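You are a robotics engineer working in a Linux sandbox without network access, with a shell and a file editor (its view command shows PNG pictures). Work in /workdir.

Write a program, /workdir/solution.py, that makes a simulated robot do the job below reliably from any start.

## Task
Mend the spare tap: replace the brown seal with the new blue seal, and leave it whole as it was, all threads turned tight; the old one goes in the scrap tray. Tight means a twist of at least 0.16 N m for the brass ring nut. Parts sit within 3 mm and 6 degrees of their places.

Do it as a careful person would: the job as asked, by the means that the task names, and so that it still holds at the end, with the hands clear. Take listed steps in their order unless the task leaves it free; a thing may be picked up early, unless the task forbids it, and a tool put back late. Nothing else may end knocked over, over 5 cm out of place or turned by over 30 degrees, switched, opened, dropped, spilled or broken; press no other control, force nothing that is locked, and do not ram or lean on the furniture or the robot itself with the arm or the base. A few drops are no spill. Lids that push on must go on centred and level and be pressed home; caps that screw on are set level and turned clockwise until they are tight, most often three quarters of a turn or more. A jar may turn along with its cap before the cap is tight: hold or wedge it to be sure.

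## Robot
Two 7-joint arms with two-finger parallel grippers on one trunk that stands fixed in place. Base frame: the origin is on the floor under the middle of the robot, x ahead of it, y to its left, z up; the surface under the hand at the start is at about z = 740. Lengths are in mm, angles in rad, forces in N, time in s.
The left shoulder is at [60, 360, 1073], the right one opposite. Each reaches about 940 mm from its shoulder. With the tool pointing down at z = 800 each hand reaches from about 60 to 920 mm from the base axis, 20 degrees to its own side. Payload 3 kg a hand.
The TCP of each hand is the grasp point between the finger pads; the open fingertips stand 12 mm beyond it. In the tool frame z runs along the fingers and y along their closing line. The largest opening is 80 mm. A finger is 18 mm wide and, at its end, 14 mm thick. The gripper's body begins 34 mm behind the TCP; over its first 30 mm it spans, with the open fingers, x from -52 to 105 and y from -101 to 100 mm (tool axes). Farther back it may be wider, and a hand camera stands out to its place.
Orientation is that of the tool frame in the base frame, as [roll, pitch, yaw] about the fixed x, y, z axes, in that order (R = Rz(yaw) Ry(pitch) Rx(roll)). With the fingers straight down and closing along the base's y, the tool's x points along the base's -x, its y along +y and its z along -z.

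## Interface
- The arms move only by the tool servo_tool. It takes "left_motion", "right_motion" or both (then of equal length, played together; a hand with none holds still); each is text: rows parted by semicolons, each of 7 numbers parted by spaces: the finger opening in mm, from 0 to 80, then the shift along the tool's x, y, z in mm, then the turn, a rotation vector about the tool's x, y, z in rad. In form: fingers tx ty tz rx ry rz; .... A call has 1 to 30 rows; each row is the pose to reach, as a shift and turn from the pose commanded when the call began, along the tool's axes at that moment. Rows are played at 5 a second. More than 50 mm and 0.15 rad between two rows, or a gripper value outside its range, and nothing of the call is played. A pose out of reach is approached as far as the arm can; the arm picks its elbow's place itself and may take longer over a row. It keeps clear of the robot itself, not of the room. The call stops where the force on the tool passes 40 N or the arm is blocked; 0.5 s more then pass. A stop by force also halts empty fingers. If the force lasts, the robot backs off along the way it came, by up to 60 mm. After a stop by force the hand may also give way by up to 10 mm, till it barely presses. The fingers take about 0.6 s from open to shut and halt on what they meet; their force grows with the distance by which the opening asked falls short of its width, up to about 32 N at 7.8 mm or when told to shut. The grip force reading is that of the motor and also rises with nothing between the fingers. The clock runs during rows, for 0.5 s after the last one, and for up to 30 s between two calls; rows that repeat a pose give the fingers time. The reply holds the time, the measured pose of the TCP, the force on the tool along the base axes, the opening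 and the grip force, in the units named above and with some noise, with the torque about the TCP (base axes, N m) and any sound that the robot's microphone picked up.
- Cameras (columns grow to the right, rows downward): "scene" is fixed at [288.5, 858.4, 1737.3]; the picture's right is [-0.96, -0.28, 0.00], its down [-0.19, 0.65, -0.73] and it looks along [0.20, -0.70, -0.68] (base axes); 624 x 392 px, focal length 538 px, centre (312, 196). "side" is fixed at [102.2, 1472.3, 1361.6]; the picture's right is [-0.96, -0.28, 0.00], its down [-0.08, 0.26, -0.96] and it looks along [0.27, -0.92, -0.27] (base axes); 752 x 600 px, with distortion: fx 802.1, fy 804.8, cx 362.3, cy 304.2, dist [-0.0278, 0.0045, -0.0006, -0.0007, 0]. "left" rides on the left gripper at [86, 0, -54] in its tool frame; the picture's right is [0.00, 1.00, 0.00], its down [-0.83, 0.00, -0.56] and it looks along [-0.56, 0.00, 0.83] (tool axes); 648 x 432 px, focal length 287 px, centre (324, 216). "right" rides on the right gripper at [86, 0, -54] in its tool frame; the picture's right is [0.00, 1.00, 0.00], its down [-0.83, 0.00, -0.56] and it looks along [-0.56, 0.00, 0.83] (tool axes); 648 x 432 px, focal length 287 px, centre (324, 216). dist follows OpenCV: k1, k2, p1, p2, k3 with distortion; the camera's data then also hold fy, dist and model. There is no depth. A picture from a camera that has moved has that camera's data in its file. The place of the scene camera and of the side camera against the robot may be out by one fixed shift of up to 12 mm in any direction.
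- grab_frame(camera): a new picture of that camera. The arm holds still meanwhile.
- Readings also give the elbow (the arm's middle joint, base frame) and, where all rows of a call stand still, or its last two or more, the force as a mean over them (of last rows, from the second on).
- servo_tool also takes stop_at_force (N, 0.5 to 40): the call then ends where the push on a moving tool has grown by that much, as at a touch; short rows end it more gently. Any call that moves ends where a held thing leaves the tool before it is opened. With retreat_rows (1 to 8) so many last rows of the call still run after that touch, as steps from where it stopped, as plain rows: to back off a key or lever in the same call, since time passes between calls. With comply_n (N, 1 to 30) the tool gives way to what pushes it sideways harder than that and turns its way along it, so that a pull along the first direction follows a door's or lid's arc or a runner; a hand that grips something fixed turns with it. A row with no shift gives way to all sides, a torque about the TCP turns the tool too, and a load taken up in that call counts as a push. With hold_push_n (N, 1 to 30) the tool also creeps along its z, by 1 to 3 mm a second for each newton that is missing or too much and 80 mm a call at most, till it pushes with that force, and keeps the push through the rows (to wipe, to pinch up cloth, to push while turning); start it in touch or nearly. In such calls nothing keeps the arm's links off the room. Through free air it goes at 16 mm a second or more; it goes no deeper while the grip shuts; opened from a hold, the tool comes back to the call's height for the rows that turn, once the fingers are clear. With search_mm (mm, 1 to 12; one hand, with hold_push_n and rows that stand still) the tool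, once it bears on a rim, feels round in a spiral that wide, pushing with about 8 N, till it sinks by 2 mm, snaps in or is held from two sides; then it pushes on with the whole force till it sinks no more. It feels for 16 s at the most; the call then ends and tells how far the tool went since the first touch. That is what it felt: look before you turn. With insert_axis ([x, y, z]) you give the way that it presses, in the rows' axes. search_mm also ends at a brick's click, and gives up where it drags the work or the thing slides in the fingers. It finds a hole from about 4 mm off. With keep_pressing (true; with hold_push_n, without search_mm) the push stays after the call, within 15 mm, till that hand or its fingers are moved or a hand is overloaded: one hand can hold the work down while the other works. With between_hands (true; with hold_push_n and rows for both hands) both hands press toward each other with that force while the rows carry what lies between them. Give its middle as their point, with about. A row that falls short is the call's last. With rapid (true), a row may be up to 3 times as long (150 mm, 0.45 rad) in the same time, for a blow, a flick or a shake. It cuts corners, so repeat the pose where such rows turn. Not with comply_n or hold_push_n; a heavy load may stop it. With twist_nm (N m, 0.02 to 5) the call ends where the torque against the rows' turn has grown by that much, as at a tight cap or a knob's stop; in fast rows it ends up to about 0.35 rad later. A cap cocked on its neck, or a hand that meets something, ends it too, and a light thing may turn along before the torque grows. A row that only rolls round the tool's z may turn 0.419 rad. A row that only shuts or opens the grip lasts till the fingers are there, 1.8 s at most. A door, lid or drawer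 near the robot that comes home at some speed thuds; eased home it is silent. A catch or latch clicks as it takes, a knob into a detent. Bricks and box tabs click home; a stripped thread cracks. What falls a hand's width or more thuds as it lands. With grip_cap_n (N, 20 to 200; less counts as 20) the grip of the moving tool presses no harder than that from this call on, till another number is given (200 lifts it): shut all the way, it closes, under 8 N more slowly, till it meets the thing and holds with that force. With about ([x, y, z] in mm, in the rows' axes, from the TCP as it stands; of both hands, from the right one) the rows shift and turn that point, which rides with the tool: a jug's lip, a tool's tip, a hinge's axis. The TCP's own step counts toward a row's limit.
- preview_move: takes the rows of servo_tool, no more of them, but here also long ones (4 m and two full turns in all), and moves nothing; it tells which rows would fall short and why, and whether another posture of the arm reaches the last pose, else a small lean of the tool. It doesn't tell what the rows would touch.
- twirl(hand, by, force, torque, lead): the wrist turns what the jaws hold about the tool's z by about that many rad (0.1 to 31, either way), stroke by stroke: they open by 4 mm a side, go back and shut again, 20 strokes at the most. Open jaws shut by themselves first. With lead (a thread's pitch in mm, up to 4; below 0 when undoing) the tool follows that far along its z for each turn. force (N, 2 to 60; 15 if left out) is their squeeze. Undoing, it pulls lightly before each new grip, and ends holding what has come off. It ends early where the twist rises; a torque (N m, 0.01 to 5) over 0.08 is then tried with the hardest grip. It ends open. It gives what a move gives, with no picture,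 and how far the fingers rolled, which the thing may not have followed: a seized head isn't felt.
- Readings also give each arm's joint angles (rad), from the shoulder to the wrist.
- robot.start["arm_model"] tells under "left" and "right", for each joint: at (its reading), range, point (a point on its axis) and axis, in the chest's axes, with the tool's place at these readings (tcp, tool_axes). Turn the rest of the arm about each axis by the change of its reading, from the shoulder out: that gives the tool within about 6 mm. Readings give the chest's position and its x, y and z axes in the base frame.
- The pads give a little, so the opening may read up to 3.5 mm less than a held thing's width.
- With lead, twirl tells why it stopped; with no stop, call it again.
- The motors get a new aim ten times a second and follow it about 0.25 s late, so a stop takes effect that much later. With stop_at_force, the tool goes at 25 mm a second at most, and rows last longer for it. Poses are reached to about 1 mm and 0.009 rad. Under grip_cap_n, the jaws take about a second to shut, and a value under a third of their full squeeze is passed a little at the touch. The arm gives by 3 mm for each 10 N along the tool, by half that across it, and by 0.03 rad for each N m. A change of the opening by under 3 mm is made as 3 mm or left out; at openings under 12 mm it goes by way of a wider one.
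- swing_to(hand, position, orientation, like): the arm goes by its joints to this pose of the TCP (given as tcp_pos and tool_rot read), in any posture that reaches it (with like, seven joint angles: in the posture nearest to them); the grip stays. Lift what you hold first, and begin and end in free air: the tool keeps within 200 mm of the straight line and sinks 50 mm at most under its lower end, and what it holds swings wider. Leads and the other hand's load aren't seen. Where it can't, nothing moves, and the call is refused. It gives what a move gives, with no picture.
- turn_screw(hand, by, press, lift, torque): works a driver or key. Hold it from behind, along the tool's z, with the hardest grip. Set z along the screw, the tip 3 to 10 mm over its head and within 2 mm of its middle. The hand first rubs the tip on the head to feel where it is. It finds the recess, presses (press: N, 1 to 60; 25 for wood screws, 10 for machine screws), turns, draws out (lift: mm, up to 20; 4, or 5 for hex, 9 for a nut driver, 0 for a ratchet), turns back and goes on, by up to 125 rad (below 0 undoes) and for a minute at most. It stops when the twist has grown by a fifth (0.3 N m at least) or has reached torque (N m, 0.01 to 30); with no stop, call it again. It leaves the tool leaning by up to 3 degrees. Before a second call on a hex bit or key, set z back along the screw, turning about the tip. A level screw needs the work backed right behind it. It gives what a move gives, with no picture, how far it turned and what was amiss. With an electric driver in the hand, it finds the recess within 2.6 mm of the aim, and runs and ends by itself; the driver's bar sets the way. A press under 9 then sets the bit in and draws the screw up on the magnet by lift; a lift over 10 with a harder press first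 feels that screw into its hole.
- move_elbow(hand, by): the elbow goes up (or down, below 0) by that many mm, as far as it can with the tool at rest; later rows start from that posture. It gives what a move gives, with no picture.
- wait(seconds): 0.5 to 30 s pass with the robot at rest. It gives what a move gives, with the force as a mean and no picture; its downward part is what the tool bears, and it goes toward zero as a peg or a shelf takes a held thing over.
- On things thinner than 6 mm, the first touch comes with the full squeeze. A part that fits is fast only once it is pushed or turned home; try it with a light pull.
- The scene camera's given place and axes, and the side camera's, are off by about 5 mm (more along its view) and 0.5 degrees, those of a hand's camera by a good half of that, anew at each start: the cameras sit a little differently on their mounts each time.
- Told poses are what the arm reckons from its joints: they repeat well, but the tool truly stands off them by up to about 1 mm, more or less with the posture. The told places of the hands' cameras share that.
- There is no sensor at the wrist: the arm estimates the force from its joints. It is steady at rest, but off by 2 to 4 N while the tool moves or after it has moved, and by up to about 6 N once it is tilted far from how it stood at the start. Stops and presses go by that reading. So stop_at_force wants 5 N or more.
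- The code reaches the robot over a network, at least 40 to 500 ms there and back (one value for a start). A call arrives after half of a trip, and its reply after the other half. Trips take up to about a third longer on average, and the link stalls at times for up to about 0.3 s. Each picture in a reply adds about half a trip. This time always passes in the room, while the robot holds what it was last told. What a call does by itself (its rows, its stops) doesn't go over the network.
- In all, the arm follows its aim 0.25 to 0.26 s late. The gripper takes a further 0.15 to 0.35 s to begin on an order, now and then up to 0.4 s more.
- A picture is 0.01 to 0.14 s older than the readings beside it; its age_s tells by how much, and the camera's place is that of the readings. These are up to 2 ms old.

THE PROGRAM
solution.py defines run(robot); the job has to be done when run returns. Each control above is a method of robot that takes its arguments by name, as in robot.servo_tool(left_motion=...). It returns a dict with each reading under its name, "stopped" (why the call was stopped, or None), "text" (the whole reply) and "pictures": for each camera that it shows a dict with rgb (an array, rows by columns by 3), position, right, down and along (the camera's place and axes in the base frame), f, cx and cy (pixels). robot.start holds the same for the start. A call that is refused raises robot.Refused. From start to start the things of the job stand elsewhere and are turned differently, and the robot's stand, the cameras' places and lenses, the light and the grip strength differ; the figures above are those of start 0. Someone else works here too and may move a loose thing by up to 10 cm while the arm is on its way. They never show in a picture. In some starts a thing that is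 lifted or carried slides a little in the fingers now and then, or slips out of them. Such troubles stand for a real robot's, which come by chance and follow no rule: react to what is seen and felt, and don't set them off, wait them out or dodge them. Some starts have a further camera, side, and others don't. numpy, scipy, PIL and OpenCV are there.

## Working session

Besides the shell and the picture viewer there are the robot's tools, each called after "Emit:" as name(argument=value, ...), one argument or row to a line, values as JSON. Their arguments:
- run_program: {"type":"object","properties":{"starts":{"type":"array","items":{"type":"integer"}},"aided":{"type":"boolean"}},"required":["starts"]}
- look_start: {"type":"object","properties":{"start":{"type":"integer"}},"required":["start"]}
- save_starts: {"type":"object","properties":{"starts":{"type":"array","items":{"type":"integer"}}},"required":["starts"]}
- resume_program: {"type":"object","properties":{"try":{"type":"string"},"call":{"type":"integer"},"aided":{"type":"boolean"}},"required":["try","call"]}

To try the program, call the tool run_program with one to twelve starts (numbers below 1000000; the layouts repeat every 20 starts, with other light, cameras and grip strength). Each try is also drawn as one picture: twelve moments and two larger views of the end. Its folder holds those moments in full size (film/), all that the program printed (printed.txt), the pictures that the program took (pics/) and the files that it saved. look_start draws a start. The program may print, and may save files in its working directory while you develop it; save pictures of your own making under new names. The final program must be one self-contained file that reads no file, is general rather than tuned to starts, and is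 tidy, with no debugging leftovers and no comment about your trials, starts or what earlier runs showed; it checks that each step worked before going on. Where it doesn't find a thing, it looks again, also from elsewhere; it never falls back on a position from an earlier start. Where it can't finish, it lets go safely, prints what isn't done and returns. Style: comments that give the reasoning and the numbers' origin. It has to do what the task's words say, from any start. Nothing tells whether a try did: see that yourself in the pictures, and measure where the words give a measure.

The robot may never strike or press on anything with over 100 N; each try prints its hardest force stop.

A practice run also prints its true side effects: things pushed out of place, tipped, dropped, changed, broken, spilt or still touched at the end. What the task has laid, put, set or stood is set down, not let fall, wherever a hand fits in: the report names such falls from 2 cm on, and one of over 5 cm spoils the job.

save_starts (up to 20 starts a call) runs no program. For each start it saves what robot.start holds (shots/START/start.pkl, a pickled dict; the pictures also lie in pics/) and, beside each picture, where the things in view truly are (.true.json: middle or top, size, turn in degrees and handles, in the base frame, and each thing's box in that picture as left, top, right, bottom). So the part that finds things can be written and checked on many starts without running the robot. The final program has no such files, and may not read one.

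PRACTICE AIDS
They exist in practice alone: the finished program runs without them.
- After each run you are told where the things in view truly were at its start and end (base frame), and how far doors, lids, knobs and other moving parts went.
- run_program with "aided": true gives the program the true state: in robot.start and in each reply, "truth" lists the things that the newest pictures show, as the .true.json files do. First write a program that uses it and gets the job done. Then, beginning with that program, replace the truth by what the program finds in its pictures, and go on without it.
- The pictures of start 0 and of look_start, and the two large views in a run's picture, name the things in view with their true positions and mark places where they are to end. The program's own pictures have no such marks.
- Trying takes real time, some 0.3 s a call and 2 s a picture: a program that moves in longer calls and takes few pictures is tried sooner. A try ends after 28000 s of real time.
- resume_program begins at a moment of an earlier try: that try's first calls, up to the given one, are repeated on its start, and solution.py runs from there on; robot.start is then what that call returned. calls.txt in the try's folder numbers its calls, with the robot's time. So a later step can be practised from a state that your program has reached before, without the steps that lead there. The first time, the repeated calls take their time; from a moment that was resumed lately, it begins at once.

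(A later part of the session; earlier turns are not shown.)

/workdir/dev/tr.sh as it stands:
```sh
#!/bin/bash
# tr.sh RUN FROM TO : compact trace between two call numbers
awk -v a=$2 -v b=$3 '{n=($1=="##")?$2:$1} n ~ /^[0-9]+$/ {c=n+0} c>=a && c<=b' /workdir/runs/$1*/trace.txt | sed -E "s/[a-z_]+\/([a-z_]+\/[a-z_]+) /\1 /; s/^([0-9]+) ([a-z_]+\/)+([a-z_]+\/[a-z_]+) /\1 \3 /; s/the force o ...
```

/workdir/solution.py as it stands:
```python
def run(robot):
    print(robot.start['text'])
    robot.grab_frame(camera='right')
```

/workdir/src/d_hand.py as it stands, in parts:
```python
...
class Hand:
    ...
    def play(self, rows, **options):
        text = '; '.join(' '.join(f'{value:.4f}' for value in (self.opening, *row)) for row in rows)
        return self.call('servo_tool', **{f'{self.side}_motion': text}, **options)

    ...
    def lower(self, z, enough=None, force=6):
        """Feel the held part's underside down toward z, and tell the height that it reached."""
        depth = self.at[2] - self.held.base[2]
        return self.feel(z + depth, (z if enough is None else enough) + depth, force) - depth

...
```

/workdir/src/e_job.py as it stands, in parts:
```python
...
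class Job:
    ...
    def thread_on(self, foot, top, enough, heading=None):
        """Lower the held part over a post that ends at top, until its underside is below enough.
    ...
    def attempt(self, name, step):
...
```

Emit:
resume_program(
  try="087_start56",
  call=165,
  aided=true,
)

```text
start 56: the program ran to its end; ended at 544 s after 92 calls; force stops 0; side effects: none; picture: runs/097_start56/film.png
truly, at the start (base frame, mm): foot gasket middle [685.0, -150.0, 777.0], turned -90.0 degrees; foot flange middle [685.0, -150.0, 785.0], turned -90.0 degrees; blue seal middle [501.0, -15.0, 756.0], turned -73.0 degrees; swivel spout middle [621.0, -105.0, 839.0], turned 145.0 degrees; slip ring middle [685.0, -149.0, 840.0], turned -90.0 degrees; dome cover middle [685.0, -150.0, 856.0], turned -90.0 degrees; chrome handle middle [685.0, -187.0, 887.0], turned -90.0 degrees; brown seal middle [685.0, -150.0, 795.0], turned -90.0 degrees; scrap top [755.0, 60.0, 744.0], turned -90.0 degrees; clear housing middle [565.0, 430.0, 804.0], turned -90.0 degrees; blue knob middle [575.0, 340.0, 753.0], turned -90.0 degrees; swan neck spout middle [675.0, 330.0, 810.0], turned -90.0 degrees; ring rest middle [480.0, 52.0, 746.0], turned -73.0 degrees; clear housing middle [665.0, 430.0, 804.0], turned -90.0 degrees; scrap tray middle [755.0, 60.0, 751.0], turned -90.0 degrees; clear housing middle [765.0, 430.0, 804.0], turned -90.0 degrees
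truly, at the end (base frame, mm): foot gasket middle [685.0, -150.0, 777.0], turned -90.0 degrees; foot flange middle [685.0, -150.0, 785.0], turned -90.0 degrees; blue seal middle [685.0, -149.0, 795.0], turned -100.0 degrees; swivel spout middle [620.0, -105.0, 838.0], turned 145.0 degrees; slip ring middle [534.0, -245.0, 744.0], turned -138.0 degrees; valve cartridge middle [685.0, -150.0, 853.0], turned -90.0 degrees; brass ring nut middle [535.0, -322.0, 748.0], turned -105.0 degrees; dome cover middle [535.0, -394.0, 752.0], turned -145.0 degrees; chrome handle middle [535.0, -506.0, 758.0], turned -90.0 degrees; brown seal middle [747.0, 61.0, 748.0], turned -89.0 degrees; scrap top [752.0, 60.0, 744.0], turned -90.0 degrees; scrap tray middle [752.0, 60.0, 751.0], turned -90.0 degrees; ring rest middle [477.0, 52.0, 746.0], turned -74.0 degrees; clear housing middle [565.0, 430.0, 804.0], turned -90.0 degrees; leaflet middle [931.0, -166.0, 873.0], turned -90.0 degrees; clear housing middle [665.0, 430.0, 804.0], turned -90.0 degrees
  @176 blue seal at [-185.  134.  752.] err [-0.5 -0.1  0. ] lean 0/0 head 0/-73 score 0.80
  @215 blue seal at [  0.   1. 845.] err [ 0.5  0.9 -1. ] lean 18/11 head -93/105 score 0.75
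Trying to put on the blue seal: the blue seal does not sit in its place.
put on the blue seal True
put on the spout True
t=543 calls=257
```

```bash
cd /workdir && bash dev/tr.sh 097 188 236 170
```

```text
188 lower/feel r t401 [0.4 0.5 880.8] [-90.1 0. 0.1] F [-1.1 1.8 -1. ] gap 48.4 E289,-294,1296 {f6} 
189 put_on_new_seal/fingers r t402 [0.6 0.5 881.1] [-90.1 0.1 0.1] F [-1.2 1.7 -0.9] gap 49.6 E290,-295,1296 
190 check_load/view PIC right
 load blue seal moved [0. 0. 0.] axis [0.1 -0.2] head 180.0 score 0.55 base z 866.8 ERR [-1.4 0.6 -0.2] true tilt 0 yaw 108.0
191 carry/travel r t404 [0.3 0.6 879. ] [-90.1 0. 0.1] F [-1.7 1.5 -0.8] gap 49.6 E291,-294,1294 
192 carry/travel r t405 [0. -1.2 878.8] [-90.1 0. 0.1] F [-2.1 1.9 -0.3] gap 49.6 E290,-295,1295 
193 lower/feel r t407 [0.4 -0.7 868.5] [-90.1 0.1 0.1] F [-1.7 2. -0.4] gap 49.6 E294,-293,1291 {f6} r6 TOUCH 
194 lower/feel r t408 [0.2 -0.8 868.1] [-90.1 0.2 0.3] F [-1.4 1.9 -1.1] gap 49.6 E294,-294,1291 {f6} r4 TOUCH 
195 check_load/view PIC right
 load blue seal moved [1.2 -0. 0.8] axis [1.4 -0.2] head 180.0 score 0.47 base z 854.6 ERR [0.1 0.2 0.6] true tilt 4 yaw 108.0
196 silent/search r t413 [0.2 0.2 861.7] [-88.9 -0.3 0.8] F [-1. 1.2 0.7] gap 49.5 E297,-294,1287 {'hold_push_n': 8, 'search_mm': 4, 'insert_axis': [-0.004999979166692707
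197 thread_on/silent r t415 [0.2 0.2 861.7] [-88.9 -0.3 0.7] F [-1.2 1. -0.1] gap 55.5 E297,-294,1287 
198 thread_on/silent r t417 [0.2 0.2 861.8] [-88.9 -0.3 0.7] F [-1.2 1.1 -0.1] gap 49.5 E297,-294,1287 
199 lower/feel r t418 [0.2 0.2 861.6] [-88.9 -0.3 0.7] F [-0.7 1.3 -0.2] gap 49.5 E297,-293,1287 {f6} r3 TOUCH 
200 check_load/view PIC right
 load blue seal moved [1.5 -0. -1.3] axis [11. -0.2] head -178.8 score 0.42 base z 846.8 ERR [1.5 0.1 -0.2] true tilt 14 yaw 109.0
201 lower/feel r t420 [0.2 0.2 861.6] [-88.9 -0.3 0.7] F [-0.7 1.3 -0.1] gap 49.5 E297,-293,1287 {f6} r2 TOUCH 
202 experiment/put_on_new_seal r t426 [0.8 -10.1 859. ] [-88.8 -0.2 64.8] F [-3. 2.9 5.5] gap 49.4 E330,-456,1227 
203 experiment/put_on_new_seal r t427 [0.9 -10.5 858.8] [-88.9 0. 67.8] F [-3.7 2.8 5.2] gap 49.4 E333,-462,1219 
204 experiment/put_on_new_seal r t428 [0.4 -9.8 860.7] [-88.9 -0.2 60.2] F [-3.2 3.1 4. ] gap 49.4 E328,-444,1238 
205 put_on_new_seal/feel r t430 [0.8 -9.1 858.1] [-88.8 -0.2 60. ] F [-2.4 3.4 1.7] gap 49.4 E329,-444,1237 {f15} r4 TOUCH 
206 put_on_new_seal/feel r t431 [0.7 -9.1 858. ] [-89. 0.2 60. ] F [-1.4 2.6 1.9] gap 49.4 E329,-444,1237 {f15} r4 TOUCH 
207 release/fingers r t433 [-0.1 -10.5 857.5] [-88.9 -0.5 60. ] F [-2.6 -0.3 2.1] gap 60.3 E329,-443,1239 
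208 release/rise r t435 [-0.1 -10.3 943.4] [-89. -0.5 60. ] F [-3.9 -1.6 0.8] gap 60.3 E296,-435,1286 
209 put_on_new_seal/travel r t438 [-0.7 0.2 944.8] [-89. -0.3 0. ] F [-3.1 1.5 -2.8] gap 60.3 E273,-316,1315 
210 inspect/view PIC right
211 look_round/rise r t440 [-0.7 0.1 944.8] [-89. -0.3 0. ] F [-2.9 1.3 -2.6] gap 78.3 E273,-316,1315 
212 look_round/travel r t442 [-6. 4.1 943.7] [-36.2 -0. 3.3] F [-1.5 1.8 -0.3] gap 78.3 E280,-336,1312 
213 look_round/view PIC right
214 look_round/travel r t447 [-2.7 -5.9 943.8] [73.7 -0.1 3.1] F [-1.8 2.6 0. ] gap 78.3 E293,-368,1301 
215 look_round/view PIC right
 @215 blue seal at [0. 1. 845.] err [0.5 0.9 -1. ] lean 18/11 head -93/105 score 0.75
Trying to put on the blue seal: the blue seal does not sit in its place.
216 let_go/rise r t459 [-1.7 -6.9 944.7] [73.5 -0. 3.1] F [-2.1 2. -0.5] gap 78.3 E293,-370,1301 
217 hover/travel r t461 [0.3 0.3 944.8] [111.8 0.1 -0.1] F [-1.9 0.7 -0.1] gap 70.3 E300,-390,1292 
218 take_from_rim/travel r t463 [-0.2 -0.3 874.5] [111.6 0.1 -0.1] F [-1.1 2.1 -0.2] gap 70.3 E323,-389,1264 
219 grasp/feel r t465 [0.5 -0.6 855.1] [111.6 0.1 -0.1] F [-2. 1.8 0.8] gap 70.3 E329,-392,1253 {f8} 
220 grasp/fingers r t467 [0.6 -0.7 855. ] [111.6 0.1 0.1] F [-1.8 2.3 1.2] gap 49.9 E329,-392,1253 
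221 put_on_new_seal/take_from_rim r t468 [0.7 -0.6 861.2] [111.5 0.1 0. ] F [-0.2 1.1 -0.4] gap 49.9 E327,-392,1256 
222 orbit/travel r t473 [0. 0.1 861.3] [-52.4 -0. 0.1] F [-0.5 1.6 -0.8] gap 49.9 E304,-314,1284 
223 orbit/travel r t475 [-0.1 0.2 860.6] [-90.1 -0.1 0. ] F [-2.1 2.8 -0.8] gap 49.9 E299,-299,1287 
224 put_on_new_seal/fingers r t477 [-0.1 0.2 860.6] [-90. -0.1 -0. ] F [-1.9 2.5 -0.9] gap 49.9 E299,-299,1287 
225 check_load/view PIC right
 load blue seal moved [0.7 0. 0.8] axis [-13.7 -0.4] head 66.0 score 0.54 base z 851.6 ERR [2.7 -0.1 -0.4] true tilt 11 yaw -96.0
226 carry/travel r t479 [-0.1 0.7 874.6] [-89.9 -0.8 13.8] F [-1.9 0.7 0.5] gap 49.9 E298,-329,1293 
227 lower/feel r t481 [0.8 -0.6 862.4] [-90.1 -0.6 13.7] F [-3.2 0.6 0.2] gap 49.9 E303,-329,1289 {f6} r7 TOUCH 
228 lower/feel r t482 [0.1 -0.7 858.8] [-90.1 -0.6 13.7] F [-1.9 -0.4 -0.8] gap 49.9 E304,-329,1288 {f6} r3 TOUCH 
229 lower/feel r t484 [0.3 -0.5 851.4] [-90.1 -0.6 13.6] F [-3.2 -1.7 2. ] gap 49.8 E306,-328,1283 {f6} 
230 lower/feel r t485 [0.3 -0.5 851.3] [-90.1 -0.6 13.6] F [-2.7 -1.5 1.3] gap 49.8 E306,-328,1283 {f6} 
231 experiment/put_on_new_seal r t489 [0.6 -4.1 850.2] [-89.9 -0.4 67.8] F [-3.8 -1.4 3.5] gap 49.6 E334,-481,1202 
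232 experiment/put_on_new_seal r t491 [0. -3.5 849.5] [-89.9 -0.6 60.1] F [-2.4 -0.5 1.3] gap 49.6 E331,-461,1222 
233 put_on_new_seal/feel r t495 [0.3 -3.4 804.8] [-90. -0.3 60.3] F [-4.7 -1.5 10.2] gap 49.6 E346,-461,1193 {f15} 
234 release/fingers r t497 [0.2 -3.3 805. ] [-89.9 -0.2 60.3] F [-3.2 -0.5 2.5] gap 59.5 E345,-461,1194 
235 release/rise r t500 [-0.1 -4.1 945.6] [-90.1 -0.6 59.9] F [-2.7 -1.2 0.6] gap 59.5 E296,-450,1280 
236 put_on_new_seal/travel r t503 [0.2 -0.7 945.8] [-90.1 -0.5 0.1] F [-1.3 2. 0.3] gap 59.5 E275,-322,1314 
```

```bash
cd /workdir && cat > dev/x_silent.py <<'EOF'


def experiment(job, spy):
    hand = job.right; thread_on = job.thread_on; done = []
    def silent(*a):
        thread_on(*a)
        if not done:
            done.append(1)
            hand.lower(POST_TOP - 16)
            spy.servo_tool(right_motion='; '.join(['58 0 0 0 0 0 0'] * 10))
            hand.play([np.zeros(6)] * 5)
    job.thread_on = silent
    steps = job.steps(); names = [s[0] for s in steps]
    for s in steps[names.index('put on the blue seal'):names.index('put on the spout') + 1]:
        print(s[0], job.attempt(*s))
EOF
python dev/mk.py 087_start56 "put on the blue seal" dev/x_silent.py
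```

```text
call 165 put on the blue seal
```

Emit:
resume_program(
  try="087_start56",
  call=165,
  aided=true,
)

```text
start 56: the program ran to its end; ended at 475 s after 57 calls; force stops 0; side effects: none; picture: runs/098_start56/film.png
truly, at the start (base frame, mm): foot gasket middle [685.0, -150.0, 777.0], turned -90.0 degrees; foot flange middle [685.0, -150.0, 785.0], turned -90.0 degrees; blue seal middle [501.0, -15.0, 756.0], turned -73.0 degrees; swivel spout middle [621.0, -105.0, 839.0], turned 145.0 degrees; slip ring middle [685.0, -149.0, 840.0], turned -90.0 degrees; dome cover middle [685.0, -150.0, 856.0], turned -90.0 degrees; chrome handle middle [685.0, -187.0, 887.0], turned -90.0 degrees; brown seal middle [685.0, -150.0, 795.0], turned -90.0 degrees; scrap top [755.0, 60.0, 744.0], turned -90.0 degrees; clear housing middle [565.0, 430.0, 804.0], turned -90.0 degrees; blue knob middle [575.0, 340.0, 753.0], turned -90.0 degrees; swan neck spout middle [675.0, 330.0, 810.0], turned -90.0 degrees; ring rest middle [480.0, 52.0, 746.0], turned -73.0 degrees; clear housing middle [665.0, 430.0, 804.0], turned -90.0 degrees; scrap tray middle [755.0, 60.0, 751.0], turned -90.0 degrees; clear housing middle [765.0, 430.0, 804.0], turned -90.0 degrees
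truly, at the end (base frame, mm): foot gasket middle [685.0, -150.0, 777.0], turned -90.0 degrees; foot flange middle [685.0, -150.0, 785.0], turned -90.0 degrees; blue seal middle [686.0, -150.0, 795.0], turned 108.0 degrees; swivel spout middle [620.0, -105.0, 838.0], turned 146.0 degrees; slip ring middle [534.0, -245.0, 744.0], turned -138.0 degrees; valve cartridge middle [685.0, -150.0, 853.0], turned -90.0 degrees; brass ring nut middle [535.0, -322.0, 748.0], turned -105.0 degrees; dome cover middle [535.0, -394.0, 752.0], turned -145.0 degrees; chrome handle middle [535.0, -506.0, 758.0], turned -90.0 degrees; brown seal middle [747.0, 61.0, 748.0], turned -89.0 degrees; scrap top [752.0, 60.0, 744.0], turned -90.0 degrees; scrap tray middle [752.0, 60.0, 751.0], turned -90.0 degrees; ring rest middle [480.0, 52.0, 746.0], turned -73.0 degrees; clear housing middle [565.0, 430.0, 804.0], turned -90.0 degrees; leaflet middle [931.0, -166.0, 873.0], turned -90.0 degrees; clear housing middle [665.0, 430.0, 804.0], turned -90.0 degrees
  @176 blue seal at [-184.  134.  752.] err [-0.5 -0.2  0. ] lean 0/0 head 0/-73 score 0.80
Trying to put on the blue seal: the blue seal slipped out of the fingers.
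  @202 blue seal at [  0.  -0. 791.] err [0.4 0.6 0. ] lean 1/0 head -0/108 score 0.63
put on the blue seal True
put on the spout True
t=475 calls=222
```

```bash
cd /workdir && bash dev/tr.sh 098 190 214 170
```

```text
190 check_load/view PIC right
 load blue seal moved [0. 0. 0.] axis [0.4 -0. ] head -180.0 score 0.55 base z 866.5 ERR [-2. 0. -0.5] true tilt 1 yaw 108.0
191 carry/travel r t404 [-0.1 -0.1 879.7] [-90.1 0. 0.1] F [-1.5 1.7 0.7] gap 49.6 E290,-294,1294 
192 lower/feel r t407 [0.2 0.7 855.9] [-90. 0. 0.1] F [-3.2 3.9 1.4] gap 49.6 E298,-291,1285 {f6} 
193 lower/feel r t408 [0.1 0.6 854.6] [-90. 0.1 0.2] F [-2.5 4.3 2.3] gap 49.6 E298,-291,1285 {f6} 
194 put_on_new_seal/silent r t412 [0.1 0.6 854.6] [-90.1 0. 0.1] F [-1.8 0.9 0.1] gap 57.6 E299,-291,1284 
195 put_on_new_seal/silent r t414 [0.3 0.6 854.6] [-90.1 0. 0. ] F [-2. 0.8 0.1] gap 40.0 E299,-291,1284 
196 silent/fingers r t415 [0.3 0.6 854.6] [-90. 0. 0.] F [-0.2 1.2 1.4] gap 40.0 E299,-291,1284 
Trying to put on the blue seal: the blue seal slipped out of the fingers.
197 let_go/fingers r t417 [0.3 0.6 854.6] [-90. 0. 0.] F [-1.6 1.2 0.2] gap 76.0 E299,-291,1284 
198 let_go/rise r t419 [-0.2 -0.2 944.1] [-90. -0.1 -0. ] F [-0.8 2.1 -0.4] gap 76.0 E267,-299,1317 
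199 look_round/travel r t422 [-7.3 0.9 943.1] [-6.4 -0.2 3.4] F [-1.1 1.4 -0.8] gap 76.0 E278,-323,1312 
200 look_round/view PIC right
201 look_round/travel r t428 [2. -7.2 944.4] [103.5 -0.1 3.4] F [-1.7 2.6 -1. ] gap 76.0 E287,-357,1307 
202 look_round/view PIC right
 @202 blue seal at [0. -0. 791.] err [0.4 0.6 0. ] lean 1/0 head -0/108 score 0.63
put on the blue seal True
## 202 put on the spout
203 hover/rise r t441 [1.9 -6.9 945.3] [103.3 -0.1 3.4] F [-2.2 1.9 -1.6] gap 45.0 E287,-357,1307 
204 hover/travel r t445 [23. -202.1 944.4] [-159.8 0. -0.1] F [-1.7 1.4 -0.3] gap 45.0 E271,-469,1297 
205 lift_spout/view PIC right
206 lift_spout/travel r t447 [21.3 -202.3 816.7] [-160.1 0.1 -0.1] F [-1. 1.9 -1. ] gap 45.0 E313,-479,1242 
207 grasp/feel r t450 [21. -202.4 792. ] [-160.1 0.1 -0.1] F [-1.8 1.2 -0.7] gap 45.0 E321,-479,1227 {f8} 
208 grasp/fingers r t452 [20.9 -202.3 792.1] [-160.1 0.1 -0.1] F [-2.1 1.8 -0.6] gap 18.8 E321,-479,1227 
209 fetch/lift_spout r t452 [22.1 -201.9 797.2] [-160.1 -0.1 -2.2] F [-2. 1.7 -1.2] gap 18.8 E322,-477,1227 
210 fetch/lift_spout r t455 [22.4 -202.1 835.5] [-160. -0.1 -2.2] F [-1.8 0.9 -2.7] gap 18.8 E310,-479,1245 
211 lift_spout/rise r t457 [22.2 -202.2 945.5] [-160.1 -0.1 -2.1] F [-1.8 1.9 -3. ] gap 18.8 E275,-467,1293 
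212 carry/travel r t459 [-51.3 34.8 947.4] [145.6 0.2 -2. ] F [0. 0.4 -3.1] gap 18.8 E272,-368,1320 
213 check_load/view PIC right
 load spout moved [-0.7 -1. 1.9] axis [0.7 0.2] head 145.7 score 0.70 base z 907.2 ERR [-0.2 0.3 0.3] true tilt 1 yaw 146.0
214 carry/travel r t462 [-51.9 35.6 900.8] [145.2 0.1 -2.5] F [-2.5 1. -2.6] gap 18.8 E291,-369,1301 
```

```bash
cd /workdir && DROPS=0.05 python dev/mk.py spy
```

```text
(no output)
```

Emit:
run_program(
  starts=[112,113,114,115,116,117,118,119],
  aided=true,
)

```text
start 112: the program ran to its end; ended at 688 s after 339 calls; force stops 0; side effects: none; picture: runs/099_start112/film.png
truly, at the start (base frame, mm): foot gasket middle [685.0, -100.0, 777.0], turned -90.0 degrees; foot flange middle [685.0, -100.0, 785.0], turned -90.0 degrees; blue seal middle [541.0, 83.0, 756.0], turned -100.0 degrees; swivel spout middle [621.0, -55.0, 839.0], turned 145.0 degrees; slip ring middle [685.0, -99.0, 840.0], turned -90.0 degrees; dome cover middle [685.0, -100.0, 856.0], turned -90.0 degrees; chrome handle middle [685.0, -137.0, 887.0], turned -90.0 degrees; brown seal middle [685.0, -100.0, 795.0], turned -90.0 degrees; scrap top [755.0, 110.0, 744.0], turned -90.0 degrees; ring rest middle [553.0, 152.0, 746.0], turned -100.0 degrees
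truly, at the end (base frame, mm): foot gasket middle [685.0, -100.0, 777.0], turned -90.0 degrees; foot flange middle [685.0, -100.0, 785.0], turned -90.0 degrees; blue seal middle [685.0, -100.0, 795.0], turned 79.0 degrees; swivel spout middle [620.0, -55.0, 839.0], turned 146.0 degrees; slip ring middle [686.0, -100.0, 839.0], turned -29.0 degrees; dome cover middle [685.0, -100.0, 856.0], turned -90.0 degrees; chrome handle middle [685.0, -137.0, 887.0], turned -90.0 degrees; brown seal middle [754.0, 109.0, 748.0], turned -92.0 degrees; scrap top [752.0, 108.0, 744.0], turned -88.0 degrees; clear housing middle [565.0, 480.0, 804.0], turned -90.0 degrees; clear housing middle [665.0, 480.0, 804.0], turned -90.0 degrees; blue knob middle [575.0, 390.0, 753.0], turned -90.0 degrees; swan neck spout middle [675.0, 380.0, 810.0], turned -90.0 degrees; clear housing middle [765.0, 480.0, 804.0], turned -90.0 degrees
  @174 blue seal at [-145.  182.  752.] err [ 0.2 -1.1  0. ] lean 0/0 head -0/-100 score 0.87
Trying to put on the slip ring: the fingers closed to 0, which is not the slip ring.
  @242 slip ring at [ -89. -137.  740.] err [ 0.1 -1.2  0. ] lean 0/0 head 0/-139 score 0.89
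  DROP @253 slip ring thread_on/carry/travel [  0.   0. 904.]
Trying to put on the slip ring: the slip ring slipped out of the fingers.
  @260 slip ring at [ -1.  -1. 836.] err [ 0.1 -0.7  0.4] lean 3/2 head 0/-27 score 0.70
The tap is mended.
t=688 calls=339

start 113: the program ran to its end; ended at 5514 s after 2400 calls; force stops 0; side effects: none; picture: runs/099_start113/film.png
truly, at the start (base frame, mm): foot gasket middle [685.0, -100.0, 777.0], turned -90.0 degrees; foot flange middle [685.0, -100.0, 785.0], turned -90.0 degrees; blue seal middle [630.0, 128.0, 756.0], turned -103.0 degrees; swivel spout middle [621.0, -55.0, 839.0], turned 145.0 degrees; slip ring middle [685.0, -99.0, 840.0], turned -90.0 degrees; dome cover middle [685.0, -100.0, 856.0], turned -90.0 degrees; chrome handle middle [685.0, -137.0, 887.0], turned -90.0 degrees; brown seal middle [685.0, -100.0, 795.0], turned -90.0 degrees; scrap top [755.0, 110.0, 744.0], turned -90.0 degrees; ring rest middle [645.0, 196.0, 746.0], turned -103.0 degrees; swan neck spout middle [675.0, 380.0, 810.0], turned -90.0 degrees; blue knob middle [575.0, 390.0, 753.0], turned -90.0 degrees; clear housing middle [565.0, 480.0, 804.0], turned -90.0 degrees; scrap tray middle [755.0, 110.0, 751.0], turned -90.0 degrees; clear housing middle [665.0, 480.0, 804.0], turned -90.0 degrees
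truly, at the end (base frame, mm): foot gasket middle [685.0, -100.0, 777.0], turned -90.0 degrees; foot flange middle [685.0, -100.0, 785.0], turned -90.0 degrees; blue seal middle [685.0, -100.0, 795.0], turned 76.0 degrees; swivel spout middle [622.0, -54.0, 839.0], turned 144.0 degrees; slip ring middle [685.0, -100.0, 840.0], turned -126.0 degrees; valve cartridge middle [685.0, -100.0, 853.0], turned -88.0 degrees; brass ring nut middle [685.0, -100.0, 852.0], turned -49.0 degrees; dome cover middle [325.0, -80.0, 752.0], turned 27.0 degrees; chrome handle middle [534.0, -457.0, 758.0], turned -90.0 degrees; brown seal middle [755.0, 115.0, 748.0], turned -86.0 degrees; scrap top [755.0, 110.0, 744.0], turned -90.0 degrees; clear housing middle [565.0, 480.0, 804.0], turned -90.0 degrees; clear housing middle [665.0, 480.0, 804.0], turned -90.0 degrees; blue knob middle [575.0, 390.0, 753.0], turned -90.0 degrees; swan neck spout middle [675.0, 380.0, 810.0], turned -90.0 degrees; clear housing middle [765.0, 480.0, 804.0], turned -90.0 degrees
.] err [ 0.5  1.  -1.3] lean 177/180 head 0/-115 score 0.73
  @1862 dome at [-300.  -40.  763.] err [-0.2 -0.2 -0.7] lean 177/180 head 0/-146 score 0.73
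  @1885 dome at [-336.   -6.  765.] err [0.2 0.5 0.6] lean 178/180 head -0/-146 score 0.71
  @1909 dome at [-300.  -40.  763.] err [ 35.9 -34.   -1. ] lean 177/180 head 0/-146 score 0.73
Trying to put on the dome: the dome cannot be set upright.
  @1932 dome at [-330.   -3.  764.] err [ 0.8 -1.3 -0. ] lean 178/180 head -0/-165 score 0.67
  @1956 dome at [-300.  -40.  765.] err [ 29.8 -38.3   1.3] lean 178/180 head 0/-165 score 0.72
  @1979 dome at [-329.   -9.  765.] err [ 0.2 -0.7  1. ] lean 173/180 head 0/-142 score 0.67
  @2002 dome at [-367.   22.  765.] err [-0.1 -0.1  1.4] lean 173/180 head 0/-156 score 0.67
  @2026 dome at [-301.  -41.  765.] err [-1.   1.2  1.1] lean 178/180 head 0/-126 score 0.70
  @2049 dome at [-333.   -8.  765.] err [-0.6  0.7  0.8] lean 178/180 head -0/-128 score 0.72
  @2074 dome at [-298.  -41.  766.] err [ 2.  -1.5  2. ] lean 175/180 head 0/-98 score 0.66
  @2097 dome at [-334.  -10.  764.] err [ 0.2  1.2 -0.3] lean 178/180 head -0/-101 score 0.73
  @2122 dome at [-299.  -39.  765.] err [-0.1  0.5  0.8] lean 178/180 head 0/-71 score 0.72
  @2145 dome at [-331.   -4.  763.] err [ 0.3  1.9 -1.4] lean 176/180 head -0/-81 score 0.72
Trying to put on the dome: the dome cannot be set upright.
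  @2171 dome at [-298.  -41.  763.] err [ 1.  -0.3 -1.4] lean 180/180 head 0/-51 score 0.68
  @2195 dome at [-320.   -7.  762.] err [ 1.5  0.1 -1.5] lean 176/180 head 0/-80 score 0.70
  @2219 dome at [-349.   22.  765.] err [0.1 0.4 1.4] lean 178/180 head 0/-84 score 0.72
  @2243 dome at [-300.  -39.  763.] err [ 1.6 -0.6 -0.9] lean 176/180 head 0/-174 score 0.69
  @2267 dome at [-333.   -5.  766.] err [0.5 0.2 1.5] lean 178/180 head 0/-157 score 0.71
  @2291 dome at [-299.  -40.  763.] err [ 34.4 -35.4  -1.2] lean 176/180 head 0/-157 score 0.71
  @2315 dome at [-331.  -12.  762.] err [ 1.2  0.1 -2.2] lean 179/180 head -0/119 score 0.68
  @2339 dome at [-363.   25.  762.] err [ 0.7  0.9 -2.1] lean 178/180 head -0/133 score 0.71
  @2363 dome at [-301.  -40.  765.] err [-0.   0.7  0.7] lean 179/180 head -0/43 score 0.73
  @2387 dome at [-332.  -10.  764.] err [ 0.9 -0.1 -0.3] lean 176/180 head 0/37 score 0.72
Trying to put on the dome: the dome cannot be set upright.
Not done: put on the dome; put on the handle; swing the spout back; swing the lever back; take the hand away.
t=5514 calls=2400

start 114: the program ran to its end; ended at 1062 s after 430 calls; force stops 0; side effects: none; picture: runs/099_start114/film.png
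truly, at the start (base frame, mm): foot gasket middle [685.0, -100.0, 777.0], turned -90.0 degrees; foot flange middle [685.0, -100.0, 785.0], turned -90.0 degrees; blue seal middle [531.0, -57.0, 756.0], turned -83.0 degrees; swivel spout middle [621.0, -55.0, 839.0], turned 145.0 degrees; slip ring middle [685.0, -100.0, 840.0], turned -90.0 degrees; dome cover middle [685.0, -100.0, 856.0], turned -90.0 degrees; chrome handle middle [685.0, -137.0, 887.0], turned -90.0 degrees; brown seal middle [685.0, -100.0, 795.0], turned -90.0 degrees; scrap top [755.0, 110.0, 744.0], turned -90.0 degrees; ring rest middle [522.0, 12.0, 746.0], turned -83.0 degrees; blue knob middle [575.0, 390.0, 753.0], turned -90.0 degrees; clear housing middle [565.0, 480.0, 804.0], turned -90.0 degrees; swan neck spout middle [675.0, 379.0, 810.0], turned -90.0 degrees; clear housing middle [665.0, 480.0, 804.0], turned -90.0 degrees
truly, at the end (base frame, mm): foot gasket middle [685.0, -100.0, 777.0], turned -90.0 degrees; foot flange middle [685.0, -100.0, 785.0], turned -90.0 degrees; blue seal middle [685.0, -100.0, 795.0], turned -59.0 degrees; swivel spout middle [621.0, -55.0, 839.0], turned 145.0 degrees; slip ring middle [685.0, -100.0, 839.0], turned -103.0 degrees; dome cover middle [685.0, -100.0, 856.0], turned -93.0 degrees; chrome handle middle [685.0, -138.0, 887.0], turned -90.0 degrees; brown seal middle [751.0, 114.0, 748.0], turned -91.0 degrees; scrap top [752.0, 109.0, 744.0], turned -90.0 degrees; clear housing middle [565.0, 480.0, 804.0], turned -90.0 degrees; clear housing middle [665.0, 480.0, 804.0], turned -90.0 degrees; blue knob middle [575.0, 390.0, 753.0], turned -90.0 degrees; swan neck spout middle [675.0, 379.0, 810.0], turned -90.0 degrees; clear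 housing middle [765.0, 480.0, 804.0], turned -90.0 degrees
  DROP @39 handle take_off/park/travel [-123. -261.  944.]
Trying to take off the handle: the handle slipped out of the fingers.
  @52 handle at [-123. -260.  740.] err [-0.5 -0.   0.3] lean 0/0 head -90/-90 score 0.78
  @205 blue seal at [-154.   43.  752.] err [-0.7 -1.   0. ] lean 0/0 head -0/-83 score 0.85
  @238 blue seal at [  0.   1. 847.] err [-0.2 -0.8  0.8] lean 12/11 head -89/99 score 0.82
Trying to put on the blue seal: the blue seal does not sit in its place.
  DROP @328 dome thread_on/carry/travel [ -0.   0. 924.]
Trying to put on the dome: the dome slipped out of the fingers.
  @336 dome at [ -0.   0. 846.] err [-0.3 -0.8  0.5] lean 1/0 head -90/-102 score 0.70
  DROP @343 dome fetch/draw_off/rise [ -0.  -0. 917.]
Trying to put on the dome: the dome slipped out of the fingers.
  @350 dome at [  0.   1. 846.] err [-0.1 -0.2  0.5] lean 0/0 head 0/-101 score 0.60
Trying to put on the dome: the dome slipped out of the fingers.
  @366 dome at [ -0.   1. 846.] err [-0.7 -0.2  0.6] lean 0/0 head -135/-94 score 0.68
  DROP @393 handle thread_on/carry/travel [ -0.   0. 926.]
Trying to put on the handle: the handle slipped out of the fingers.
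  @400 handle at [  0.   0. 870.] err [-0.2 -0.4  0.5] lean 0/0 head -89/-89 score 0.66
The tap is mended.
t=1062 calls=430

start 115: the program ran to its end; ended at 716 s after 343 calls; force stops 0; side effects: none; picture: runs/099_start115/film.png
truly, at the start (base frame, mm): foot gasket middle [685.0, -100.0, 777.0], turned -90.0 degrees; foot flange middle [685.0, -100.0, 785.0], turned -90.0 degrees; blue seal middle [483.0, -70.0, 756.0], turned -110.0 degrees; swivel spout middle [621.0, -55.0, 839.0], turned 145.0 degrees; slip ring middle [685.0, -99.0, 840.0], turned -90.0 degrees; dome cover middle [685.0, -100.0, 856.0], turned -90.0 degrees; chrome handle middle [685.0, -137.0, 887.0], turned -90.0 degrees; brown seal middle [685.0, -100.0, 795.0], turned -90.0 degrees; scrap top [755.0, 110.0, 744.0], turned -90.0 degrees; swan neck spout middle [675.0, 380.0, 810.0], turned -90.0 degrees; scrap tray middle [755.0, 110.0, 751.0], turned -90.0 degrees; ring rest middle [507.0, -4.0, 746.0], turned -110.0 degrees; blue knob middle [575.0, 390.0, 753.0], turned -90.0 degrees; clear housing middle [565.0, 480.0, 804.0], turned -90.0 degrees; clear housing middle [665.0, 480.0, 804.0], turned -90.0 degrees
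truly, at the end (base frame, mm): foot gasket middle [685.0, -100.0, 777.0], turned -90.0 degrees; foot flange middle [685.0, -100.0, 785.0], turned -90.0 degrees; blue seal middle [685.0, -100.0, 795.0], turned 73.0 degrees; swivel spout middle [621.0, -55.0, 839.0], turned 145.0 degrees; slip ring middle [685.0, -100.0, 839.0], turned -102.0 degrees; dome cover middle [685.0, -100.0, 856.0], turned -91.0 degrees; chrome handle middle [685.0, -137.0, 887.0], turned -90.0 degrees; brown seal middle [752.0, 116.0, 748.0], turned -89.0 degrees; scrap top [755.0, 110.0, 744.0], turned -90.0 degrees; clear housing middle [565.0, 480.0, 804.0], turned -90.0 degrees; clear housing middle [665.0, 480.0, 804.0], turned -90.0 degrees; blue knob middle [575.0, 390.0, 753.0], turned -90.0 degrees; swan neck spout middle [675.0, 380.0, 810.0], turned -90.0 degrees; clear housing middle [765.0, 480.0, 804.0], turned -90.0 degrees; ring rest middle [506.0, -3.0, 746.0], turned -111.0 degrees
  DROP @38 handle fetch/draw_off/rise [ -1.   0. 925.]
Trying to take off the handle: the handle slipped out of the fingers.
  @45 handle at [  0.   0. 870.] err [-0.   0.3  0.6] lean 0/0 head -90/-90 score 0.65
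  DROP @52 handle fetch/draw_off/rise [  0.   1. 925.]
Trying to take off the handle: the handle slipped out of the fingers.
  @59 handle at [ -1.   0. 870.] err [-0.6 -0.7  0.8] lean 1/0 head -91/-92 score 0.69
Trying to take off the spout: the spout slipped out of the fingers.
  @161 spout at [  0.  -1. 828.] err [-0.6  0.4 -0.7] lean 5/4 head 146/147 score 0.71
  @220 blue seal at [-202.   29.  752.] err [-0.3 -0.5  0. ] lean 0/0 head -0/-110 score 0.82
The tap is mended.
t=716 calls=343

start 116: the program ran to its end; ended at 3087 s after 789 calls; force stops 0; side effects: mt handle was dropped, not set down; mt spout was dropped, not set down; picture: runs/099_start116/film.png
truly, at the start (base frame, mm): foot gasket middle [685.0, -150.0, 777.0], turned -90.0 degrees; foot flange middle [685.0, -150.0, 785.0], turned -90.0 degrees; blue seal middle [501.0, -15.0, 756.0], turned -73.0 degrees; swivel spout middle [621.0, -105.0, 839.0], turned 145.0 degrees; slip ring middle [685.0, -149.0, 840.0], turned -90.0 degrees; dome cover middle [685.0, -150.0, 856.0], turned -90.0 degrees; chrome handle middle [685.0, -187.0, 887.0], turned -90.0 degrees; brown seal middle [685.0, -150.0, 795.0], turned -90.0 degrees; scrap top [755.0, 60.0, 744.0], turned -90.0 degrees; ring rest middle [480.0, 52.0, 746.0], turned -73.0 degrees; scrap tray middle [755.0, 60.0, 751.0], turned -90.0 degrees; swan neck spout middle [675.0, 330.0, 810.0], turned -90.0 degrees; blue knob middle [575.0, 340.0, 753.0], turned -90.0 degrees; clear housing middle [565.0, 430.0, 804.0], turned -90.0 degrees; clear housing middle [665.0, 430.0, 804.0], turned -90.0 degrees; clear housing middle [765.0, 430.0, 804.0], turned -90.0 degrees
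truly, at the end (base frame, mm): foot gasket middle [685.0, -150.0, 777.0], turned -90.0 degrees; foot flange middle [685.0, -150.0, 785.0], turned -90.0 degrees; blue seal middle [685.0, -150.0, 795.0], turned 104.0 degrees; swivel spout middle [621.0, -105.0, 839.0], turned 145.0 degrees; slip ring middle [686.0, -150.0, 839.0], turned -134.0 degrees; dome cover middle [685.0, -150.0, 856.0], turned -82.0 degrees; chrome handle middle [685.0, -187.0, 887.0], turned -90.0 degrees; brown seal middle [756.0, 67.0, 748.0], turned -86.0 degrees; scrap top [756.0, 61.0, 744.0], turned -90.0 degrees; clear housing middle [565.0, 430.0, 804.0], turned -90.0 degrees; clear housing middle [665.0, 430.0, 804.0], turned -90.0 degrees; blue knob middle [575.0, 340.0, 753.0], turned -90.0 degrees; swan neck spout middle [675.0, 330.0, 810.0], turned -90.0 degrees; clear housing middle [765.0, 430.0, 804.0], turned -90.0 degrees; filter base middle [665.0, 700.0, 774.0], turned -90.0 degrees
  DROP @38 handle fetch/draw_off/rise [ -0.   0. 926.]
Trying to take off the handle: the handle slipped out of the fingers.
  @45 handle at [  0.   1. 870.] err [0.2 0.3 0.1] lean 0/0 head -90/-90 score 0.74
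  DROP @53 handle take_off/park/travel [ -68. -146.  944.]
Trying to take off the handle: the handle slipped out of the fingers.
  @66 handle at [ -69. -146.  740.] err [-0.4 -0.6  0.3] lean 0/0 head -90/-89 score 0.75
Trying to take off the spout: the spout slipped out of the fingers.
  @169 spout at [  0.  -1. 810.] err [-0.1  0.1  0.1] lean 2/3 head 144/145 score 0.62
  DROP @179 spout hang_spout/carry/travel [-37. -22. 945.]
Trying to take off the spout: the spout slipped out of the fingers.
  @197 spout at [ -92. -252.  782.] err [ 0.3  0.3 -0.1] lean 125/125 head 150/151 score 0.78
Trying to take off the spout: the fingers met something on their way to the spout.
  @224 spout at [ -92. -252.  781.] err [ 0.6 -0.8 -2.5] lean 123/125 head 152/151 score 0.80
Trying to take off the spout: the fingers met something on their way to the spout.
  @259 spout at [ -93. -252.  782.] err [-2.5 -1.8  3.5] lean 124/124 head 153/151 score 0.70
  @308 spout at [-315.   18.  765.] err [-1.6 -0.7  3.7] lean 92/90 head 152/152 score 0.50
Trying to take off the spout: the spout slipped out of the fingers.
  @328 spout at [-317.   24.  764.] err [ 2.1  0.7 -3.1] lean 91/90 head 161/162 score 0.56
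  @376 spout at [-297.   57.  766.] err [ 0.  -1.   1.2] lean 92/90 head 176/176 score 0.53
  @425 spout at [-295.   42.  765.] err [ 2.2  0.8 -1.9] lean 91/90 head 158/160 score 0.54
  @450 spout at [-287.   47.  748.] err [-0.3 -1.1 -1.2] lean 18/17 head 144/143 score 0.59
  DROP @499 spout take_off/hang_spout/rise [  21. -202.  945.]
Trying to take off the spout: the spout slipped out of the fingers.
  @517 spout at [ 122. -337.  762.] err [ 0.7  0.5 -1.7] lean 88/90 head -159/-159 score 0.58
  @566 spout at [-298.   42.  765.] err [ 0.1  1.1 -3.7] lean 91/90 head 157/159 score 0.53
  @591 spout at [-291.   44.  748.] err [ 1.1  0.5 -1.2] lean 18/17 head 140/142 score 0.66
  @648 blue seal at [-185.  134.  752.] err [-0.2 -0.9  0. ] lean 0/0 head -0/-73 score 0.87
Trying to put on the ring nut: the ring nut is no longer where it was.
  @724 ring nut at [-172. -205.  740.] err [ 0.2 -0.2  0.5] lean 0/0 head -0/-84 score 0.77
The tap is mended.
t=3087 calls=789

start 117: the program ran to its end; ended at 851 s after 374 calls; force stops 0; side effects: none; picture: runs/099_start117/film.png
truly, at the start (base frame, mm): foot gasket middle [685.0, -100.0, 777.0], turned -90.0 degrees; foot flange middle [685.0, -100.0, 785.0], turned -90.0 degrees; blue seal middle [493.0, 6.0, 756.0], turned -126.0 degrees; swivel spout middle [621.0, -55.0, 839.0], turned 145.0 degrees; slip ring middle [685.0, -99.0, 840.0], turned -90.0 degrees; dome cover middle [685.0, -100.0, 856.0], turned -90.0 degrees; chrome handle middle [685.0, -137.0, 887.0], turned -90.0 degrees; brown seal middle [685.0, -100.0, 795.0], turned -90.0 degrees; scrap top [755.0, 110.0, 744.0], turned -90.0 degrees; ring rest middle [534.0, 62.0, 746.0], turned -126.0 degrees; blue knob middle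 [575.0, 390.0, 753.0], turned -90.0 degrees; clear housing middle [565.0, 480.0, 804.0], turned -90.0 degrees; swan neck spout middle [675.0, 380.0, 810.0], turned -90.0 degrees; clear housing middle [665.0, 480.0, 804.0], turned -90.0 degrees; scrap tray middle [755.0, 110.0, 751.0], turned -90.0 degrees
truly, at the end (base frame, mm): foot gasket middle [685.0, -100.0, 777.0], turned -90.0 degrees; foot flange middle [685.0, -100.0, 785.0], turned -90.0 degrees; blue seal middle [685.0, -100.0, 795.0], turned 54.0 degrees; swivel spout middle [621.0, -55.0, 839.0], turned 146.0 degrees; slip ring middle [686.0, -100.0, 839.0], turned -35.0 degrees; dome cover middle [685.0, -100.0, 856.0], turned -90.0 degrees; chrome handle middle [685.0, -137.0, 887.0], turned -90.0 degrees; brown seal middle [748.0, 113.0, 748.0], turned -93.0 degrees; scrap top [755.0, 110.0, 744.0], turned -90.0 degrees; clear housing middle [565.0, 480.0, 804.0], turned -90.0 degrees; clear housing middle [665.0, 480.0, 804.0], turned -90.0 degrees; blue knob middle [575.0, 390.0, 753.0], turned -90.0 degrees; swan neck spout middle [675.0, 380.0, 810.0], turned -90.0 degrees; clear housing middle [765.0, 480.0, 804.0], turned -90.0 degrees
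  @174 blue seal at [-193.  105.  752.] err [-0.9 -1.1  0. ] lean 0/0 head -0/-126 score 0.82
  DROP @227 slip ring put_on/travel [-19. -12. 945.]
Trying to put on the slip ring: the slip ring slipped out of the fingers.
  @244 slip ring at [-193.  106.  769.] err [ 59.3 191.2  26.2] lean 67/0 head 55/-72 score 0.57
Trying to put on the slip ring: the fingers closed to 0, which is not the slip ring.
  @270 slip ring at [-250.  -86.  740.] err [-0.4  1.2  0. ] lean 0/0 head 0/-72 score 0.87
  DROP @279 slip ring fetch/pick_up/rise [-250.  -88.  810.]
Trying to put on the slip ring: the slip ring slipped out of the fingers.
  @293 slip ring at [-251.  -88.  740.] err [-1.7 -0.1  0. ] lean 0/0 head 0/-72 score 0.87
The tap is mended.
t=851 calls=374

start 118: the program ran to its end; ended at 737 s after 354 calls; force stops 0; side effects: none; picture: runs/099_start118/film.png
truly, at the start (base frame, mm): foot gasket middle [735.0, -100.0, 777.0], turned -90.0 degrees; foot flange middle [735.0, -100.0, 785.0], turned -90.0 degrees; blue seal middle [586.0, -41.0, 756.0], turned -124.0 degrees; swivel spout middle [671.0, -55.0, 839.0], turned 145.0 degrees; slip ring middle [735.0, -100.0, 840.0], turned -90.0 degrees; dome cover middle [735.0, -100.0, 856.0], turned -90.0 degrees; chrome handle middle [735.0, -137.0, 887.0], turned -90.0 degrees; brown seal middle [735.0, -100.0, 795.0], turned -90.0 degrees; scrap top [805.0, 110.0, 744.0], turned -90.0 degrees; clear housing middle [615.0, 480.0, 804.0], turned -90.0 degrees; blue knob middle [625.0, 390.0, 753.0], turned -90.0 degrees
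truly, at the end (base frame, mm): foot gasket middle [735.0, -100.0, 777.0], turned -90.0 degrees; foot flange middle [735.0, -100.0, 785.0], turned -90.0 degrees; blue seal middle [735.0, -100.0, 795.0], turned 60.0 degrees; swivel spout middle [671.0, -55.0, 839.0], turned 145.0 degrees; slip ring middle [736.0, -100.0, 839.0], turned -103.0 degrees; dome cover middle [735.0, -100.0, 856.0], turned -91.0 degrees; chrome handle middle [736.0, -138.0, 887.0], turned -89.0 degrees; brown seal middle [804.0, 109.0, 748.0], turned -90.0 degrees; scrap top [805.0, 110.0, 744.0], turned -90.0 degrees; clear housing middle [615.0, 480.0, 804.0], turned -90.0 degrees; clear housing middle [715.0, 480.0, 804.0], turned -90.0 degrees; blue knob middle [625.0, 390.0, 753.0], turned -90.0 degrees; swan neck spout middle [725.0, 379.0, 810.0], turned -90.0 degrees
  @196 blue seal at [-149.   60.  752.] err [0.4 1.2 0. ] lean 0/0 head 0/-124 score 0.82
  DROP @211 blue seal thread_on/carry/travel [  1.  -2. 880.]
Trying to put on the blue seal: the blue seal slipped out of the fingers.
  @218 blue seal at [ -0.   2. 850.] err [0.1 0.  1.3] lean 32/32 head 90/57 score 0.80
  DROP @268 slip ring thread_on/carry/travel [  0.   0. 903.]
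Trying to put on the slip ring: the slip ring slipped out of the fingers.
  @276 slip ring at [ -1.   1. 837.] err [-0.8  0.8  1.3] lean 1/3 head 0/-80 score 0.65
The tap is mended.
t=737 calls=354

start 119: the program ran to its end; ended at 825 s after 375 calls; force stops 0; side effects: none; picture: runs/099_start119/film.png
truly, at the start (base frame, mm): foot gasket middle [685.0, -100.0, 777.0], turned -90.0 degrees; foot flange middle [685.0, -100.0, 785.0], turned -90.0 degrees; blue seal middle [564.0, -33.0, 756.0], turned -109.0 degrees; swivel spout middle [621.0, -55.0, 839.0], turned 145.0 degrees; slip ring middle [685.0, -99.0, 840.0], turned -90.0 degrees; dome cover middle [685.0, -100.0, 856.0], turned -90.0 degrees; chrome handle middle [685.0, -137.0, 887.0], turned -90.0 degrees; brown seal middle [685.0, -100.0, 795.0], turned -90.0 degrees; scrap top [755.0, 110.0, 744.0], turned -90.0 degrees; swan neck spout middle [675.0, 380.0, 810.0], turned -90.0 degrees; scrap tray middle [755.0, 110.0, 751.0], turned -90.0 degrees; ring rest middle [587.0, 33.0, 746.0], turned -109.0 degrees; blue knob middle [575.0, 390.0, 753.0], turned -90.0 degrees; clear housing middle [665.0, 480.0, 804.0], turned -90.0 degrees; clear housing middle [565.0, 480.0, 804.0], turned -90.0 degrees; clear housing middle [765.0, 480.0, 804.0], turned -90.0 degrees
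truly, at the end (base frame, mm): foot gasket middle [685.0, -100.0, 777.0], turned -90.0 degrees; foot flange middle [685.0, -100.0, 785.0], turned -90.0 degrees; blue seal middle [685.0, -100.0, 795.0], turned 48.0 degrees; swivel spout middle [620.0, -56.0, 839.0], turned 145.0 degrees; slip ring middle [685.0, -100.0, 839.0], turned -173.0 degrees; dome cover middle [685.0, -100.0, 856.0], turned -90.0 degrees; chrome handle middle [685.0, -137.0, 887.0], turned -90.0 degrees; brown seal middle [756.0, 115.0, 748.0], turned -87.0 degrees; scrap top [755.0, 110.0, 744.0], turned -90.0 degrees; clear housing middle [565.0, 480.0, 804.0], turned -90.0 degrees; clear housing middle [665.0, 480.0, 804.0], turned -90.0 degrees; blue knob middle [575.0, 390.0, 753.0], turned -90.0 degrees; swan neck spout middle [675.0, 380.0, 810.0], turned -90.0 degrees; clear housing middle [765.0, 480.0, 804.0], turned -90.0 degrees
  DROP @100 ring nut fetch/draw_off/rise [  0.   0. 931.]
Trying to take off the ring nut: the ring nut slipped out of the fingers.
  @108 ring nut at [  1.   0. 849.] err [0.7 0.8 0.3] lean 3/0 head -0/24 score 0.69
  DROP @138 slip ring fetch/draw_off/rise [  0.   1. 931.]
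Trying to take off the slip ring: the slip ring slipped out of the fingers.
  @146 slip ring at [  0.  -0. 838.] err [ 0.5 -0.4  1.7] lean 3/2 head 0/-80 score 0.67
  @215 blue seal at [-121.   67.  752.] err [0.4 0.5 0. ] lean 0/0 head -0/-109 score 0.82
  DROP @230 blue seal thread_on/carry/travel [  0.   0. 880.]
Trying to put on the blue seal: the blue seal slipped out of the fingers.
  @237 blue seal at [  0.   1. 850.] err [0.8 0.8 1. ] lean 23/23 head 91/40 score 0.76
  DROP @298 ring nut fetch/pick_up/rise [-150. -169.  812.]
Trying to put on the ring nut: the ring nut slipped out of the fingers.
  @311 ring nut at [-150. -168.  740.] err [1.2 1.  0.5] lean 0/0 head 0/178 score 0.80
The tap is mended.
t=825 calls=375
```

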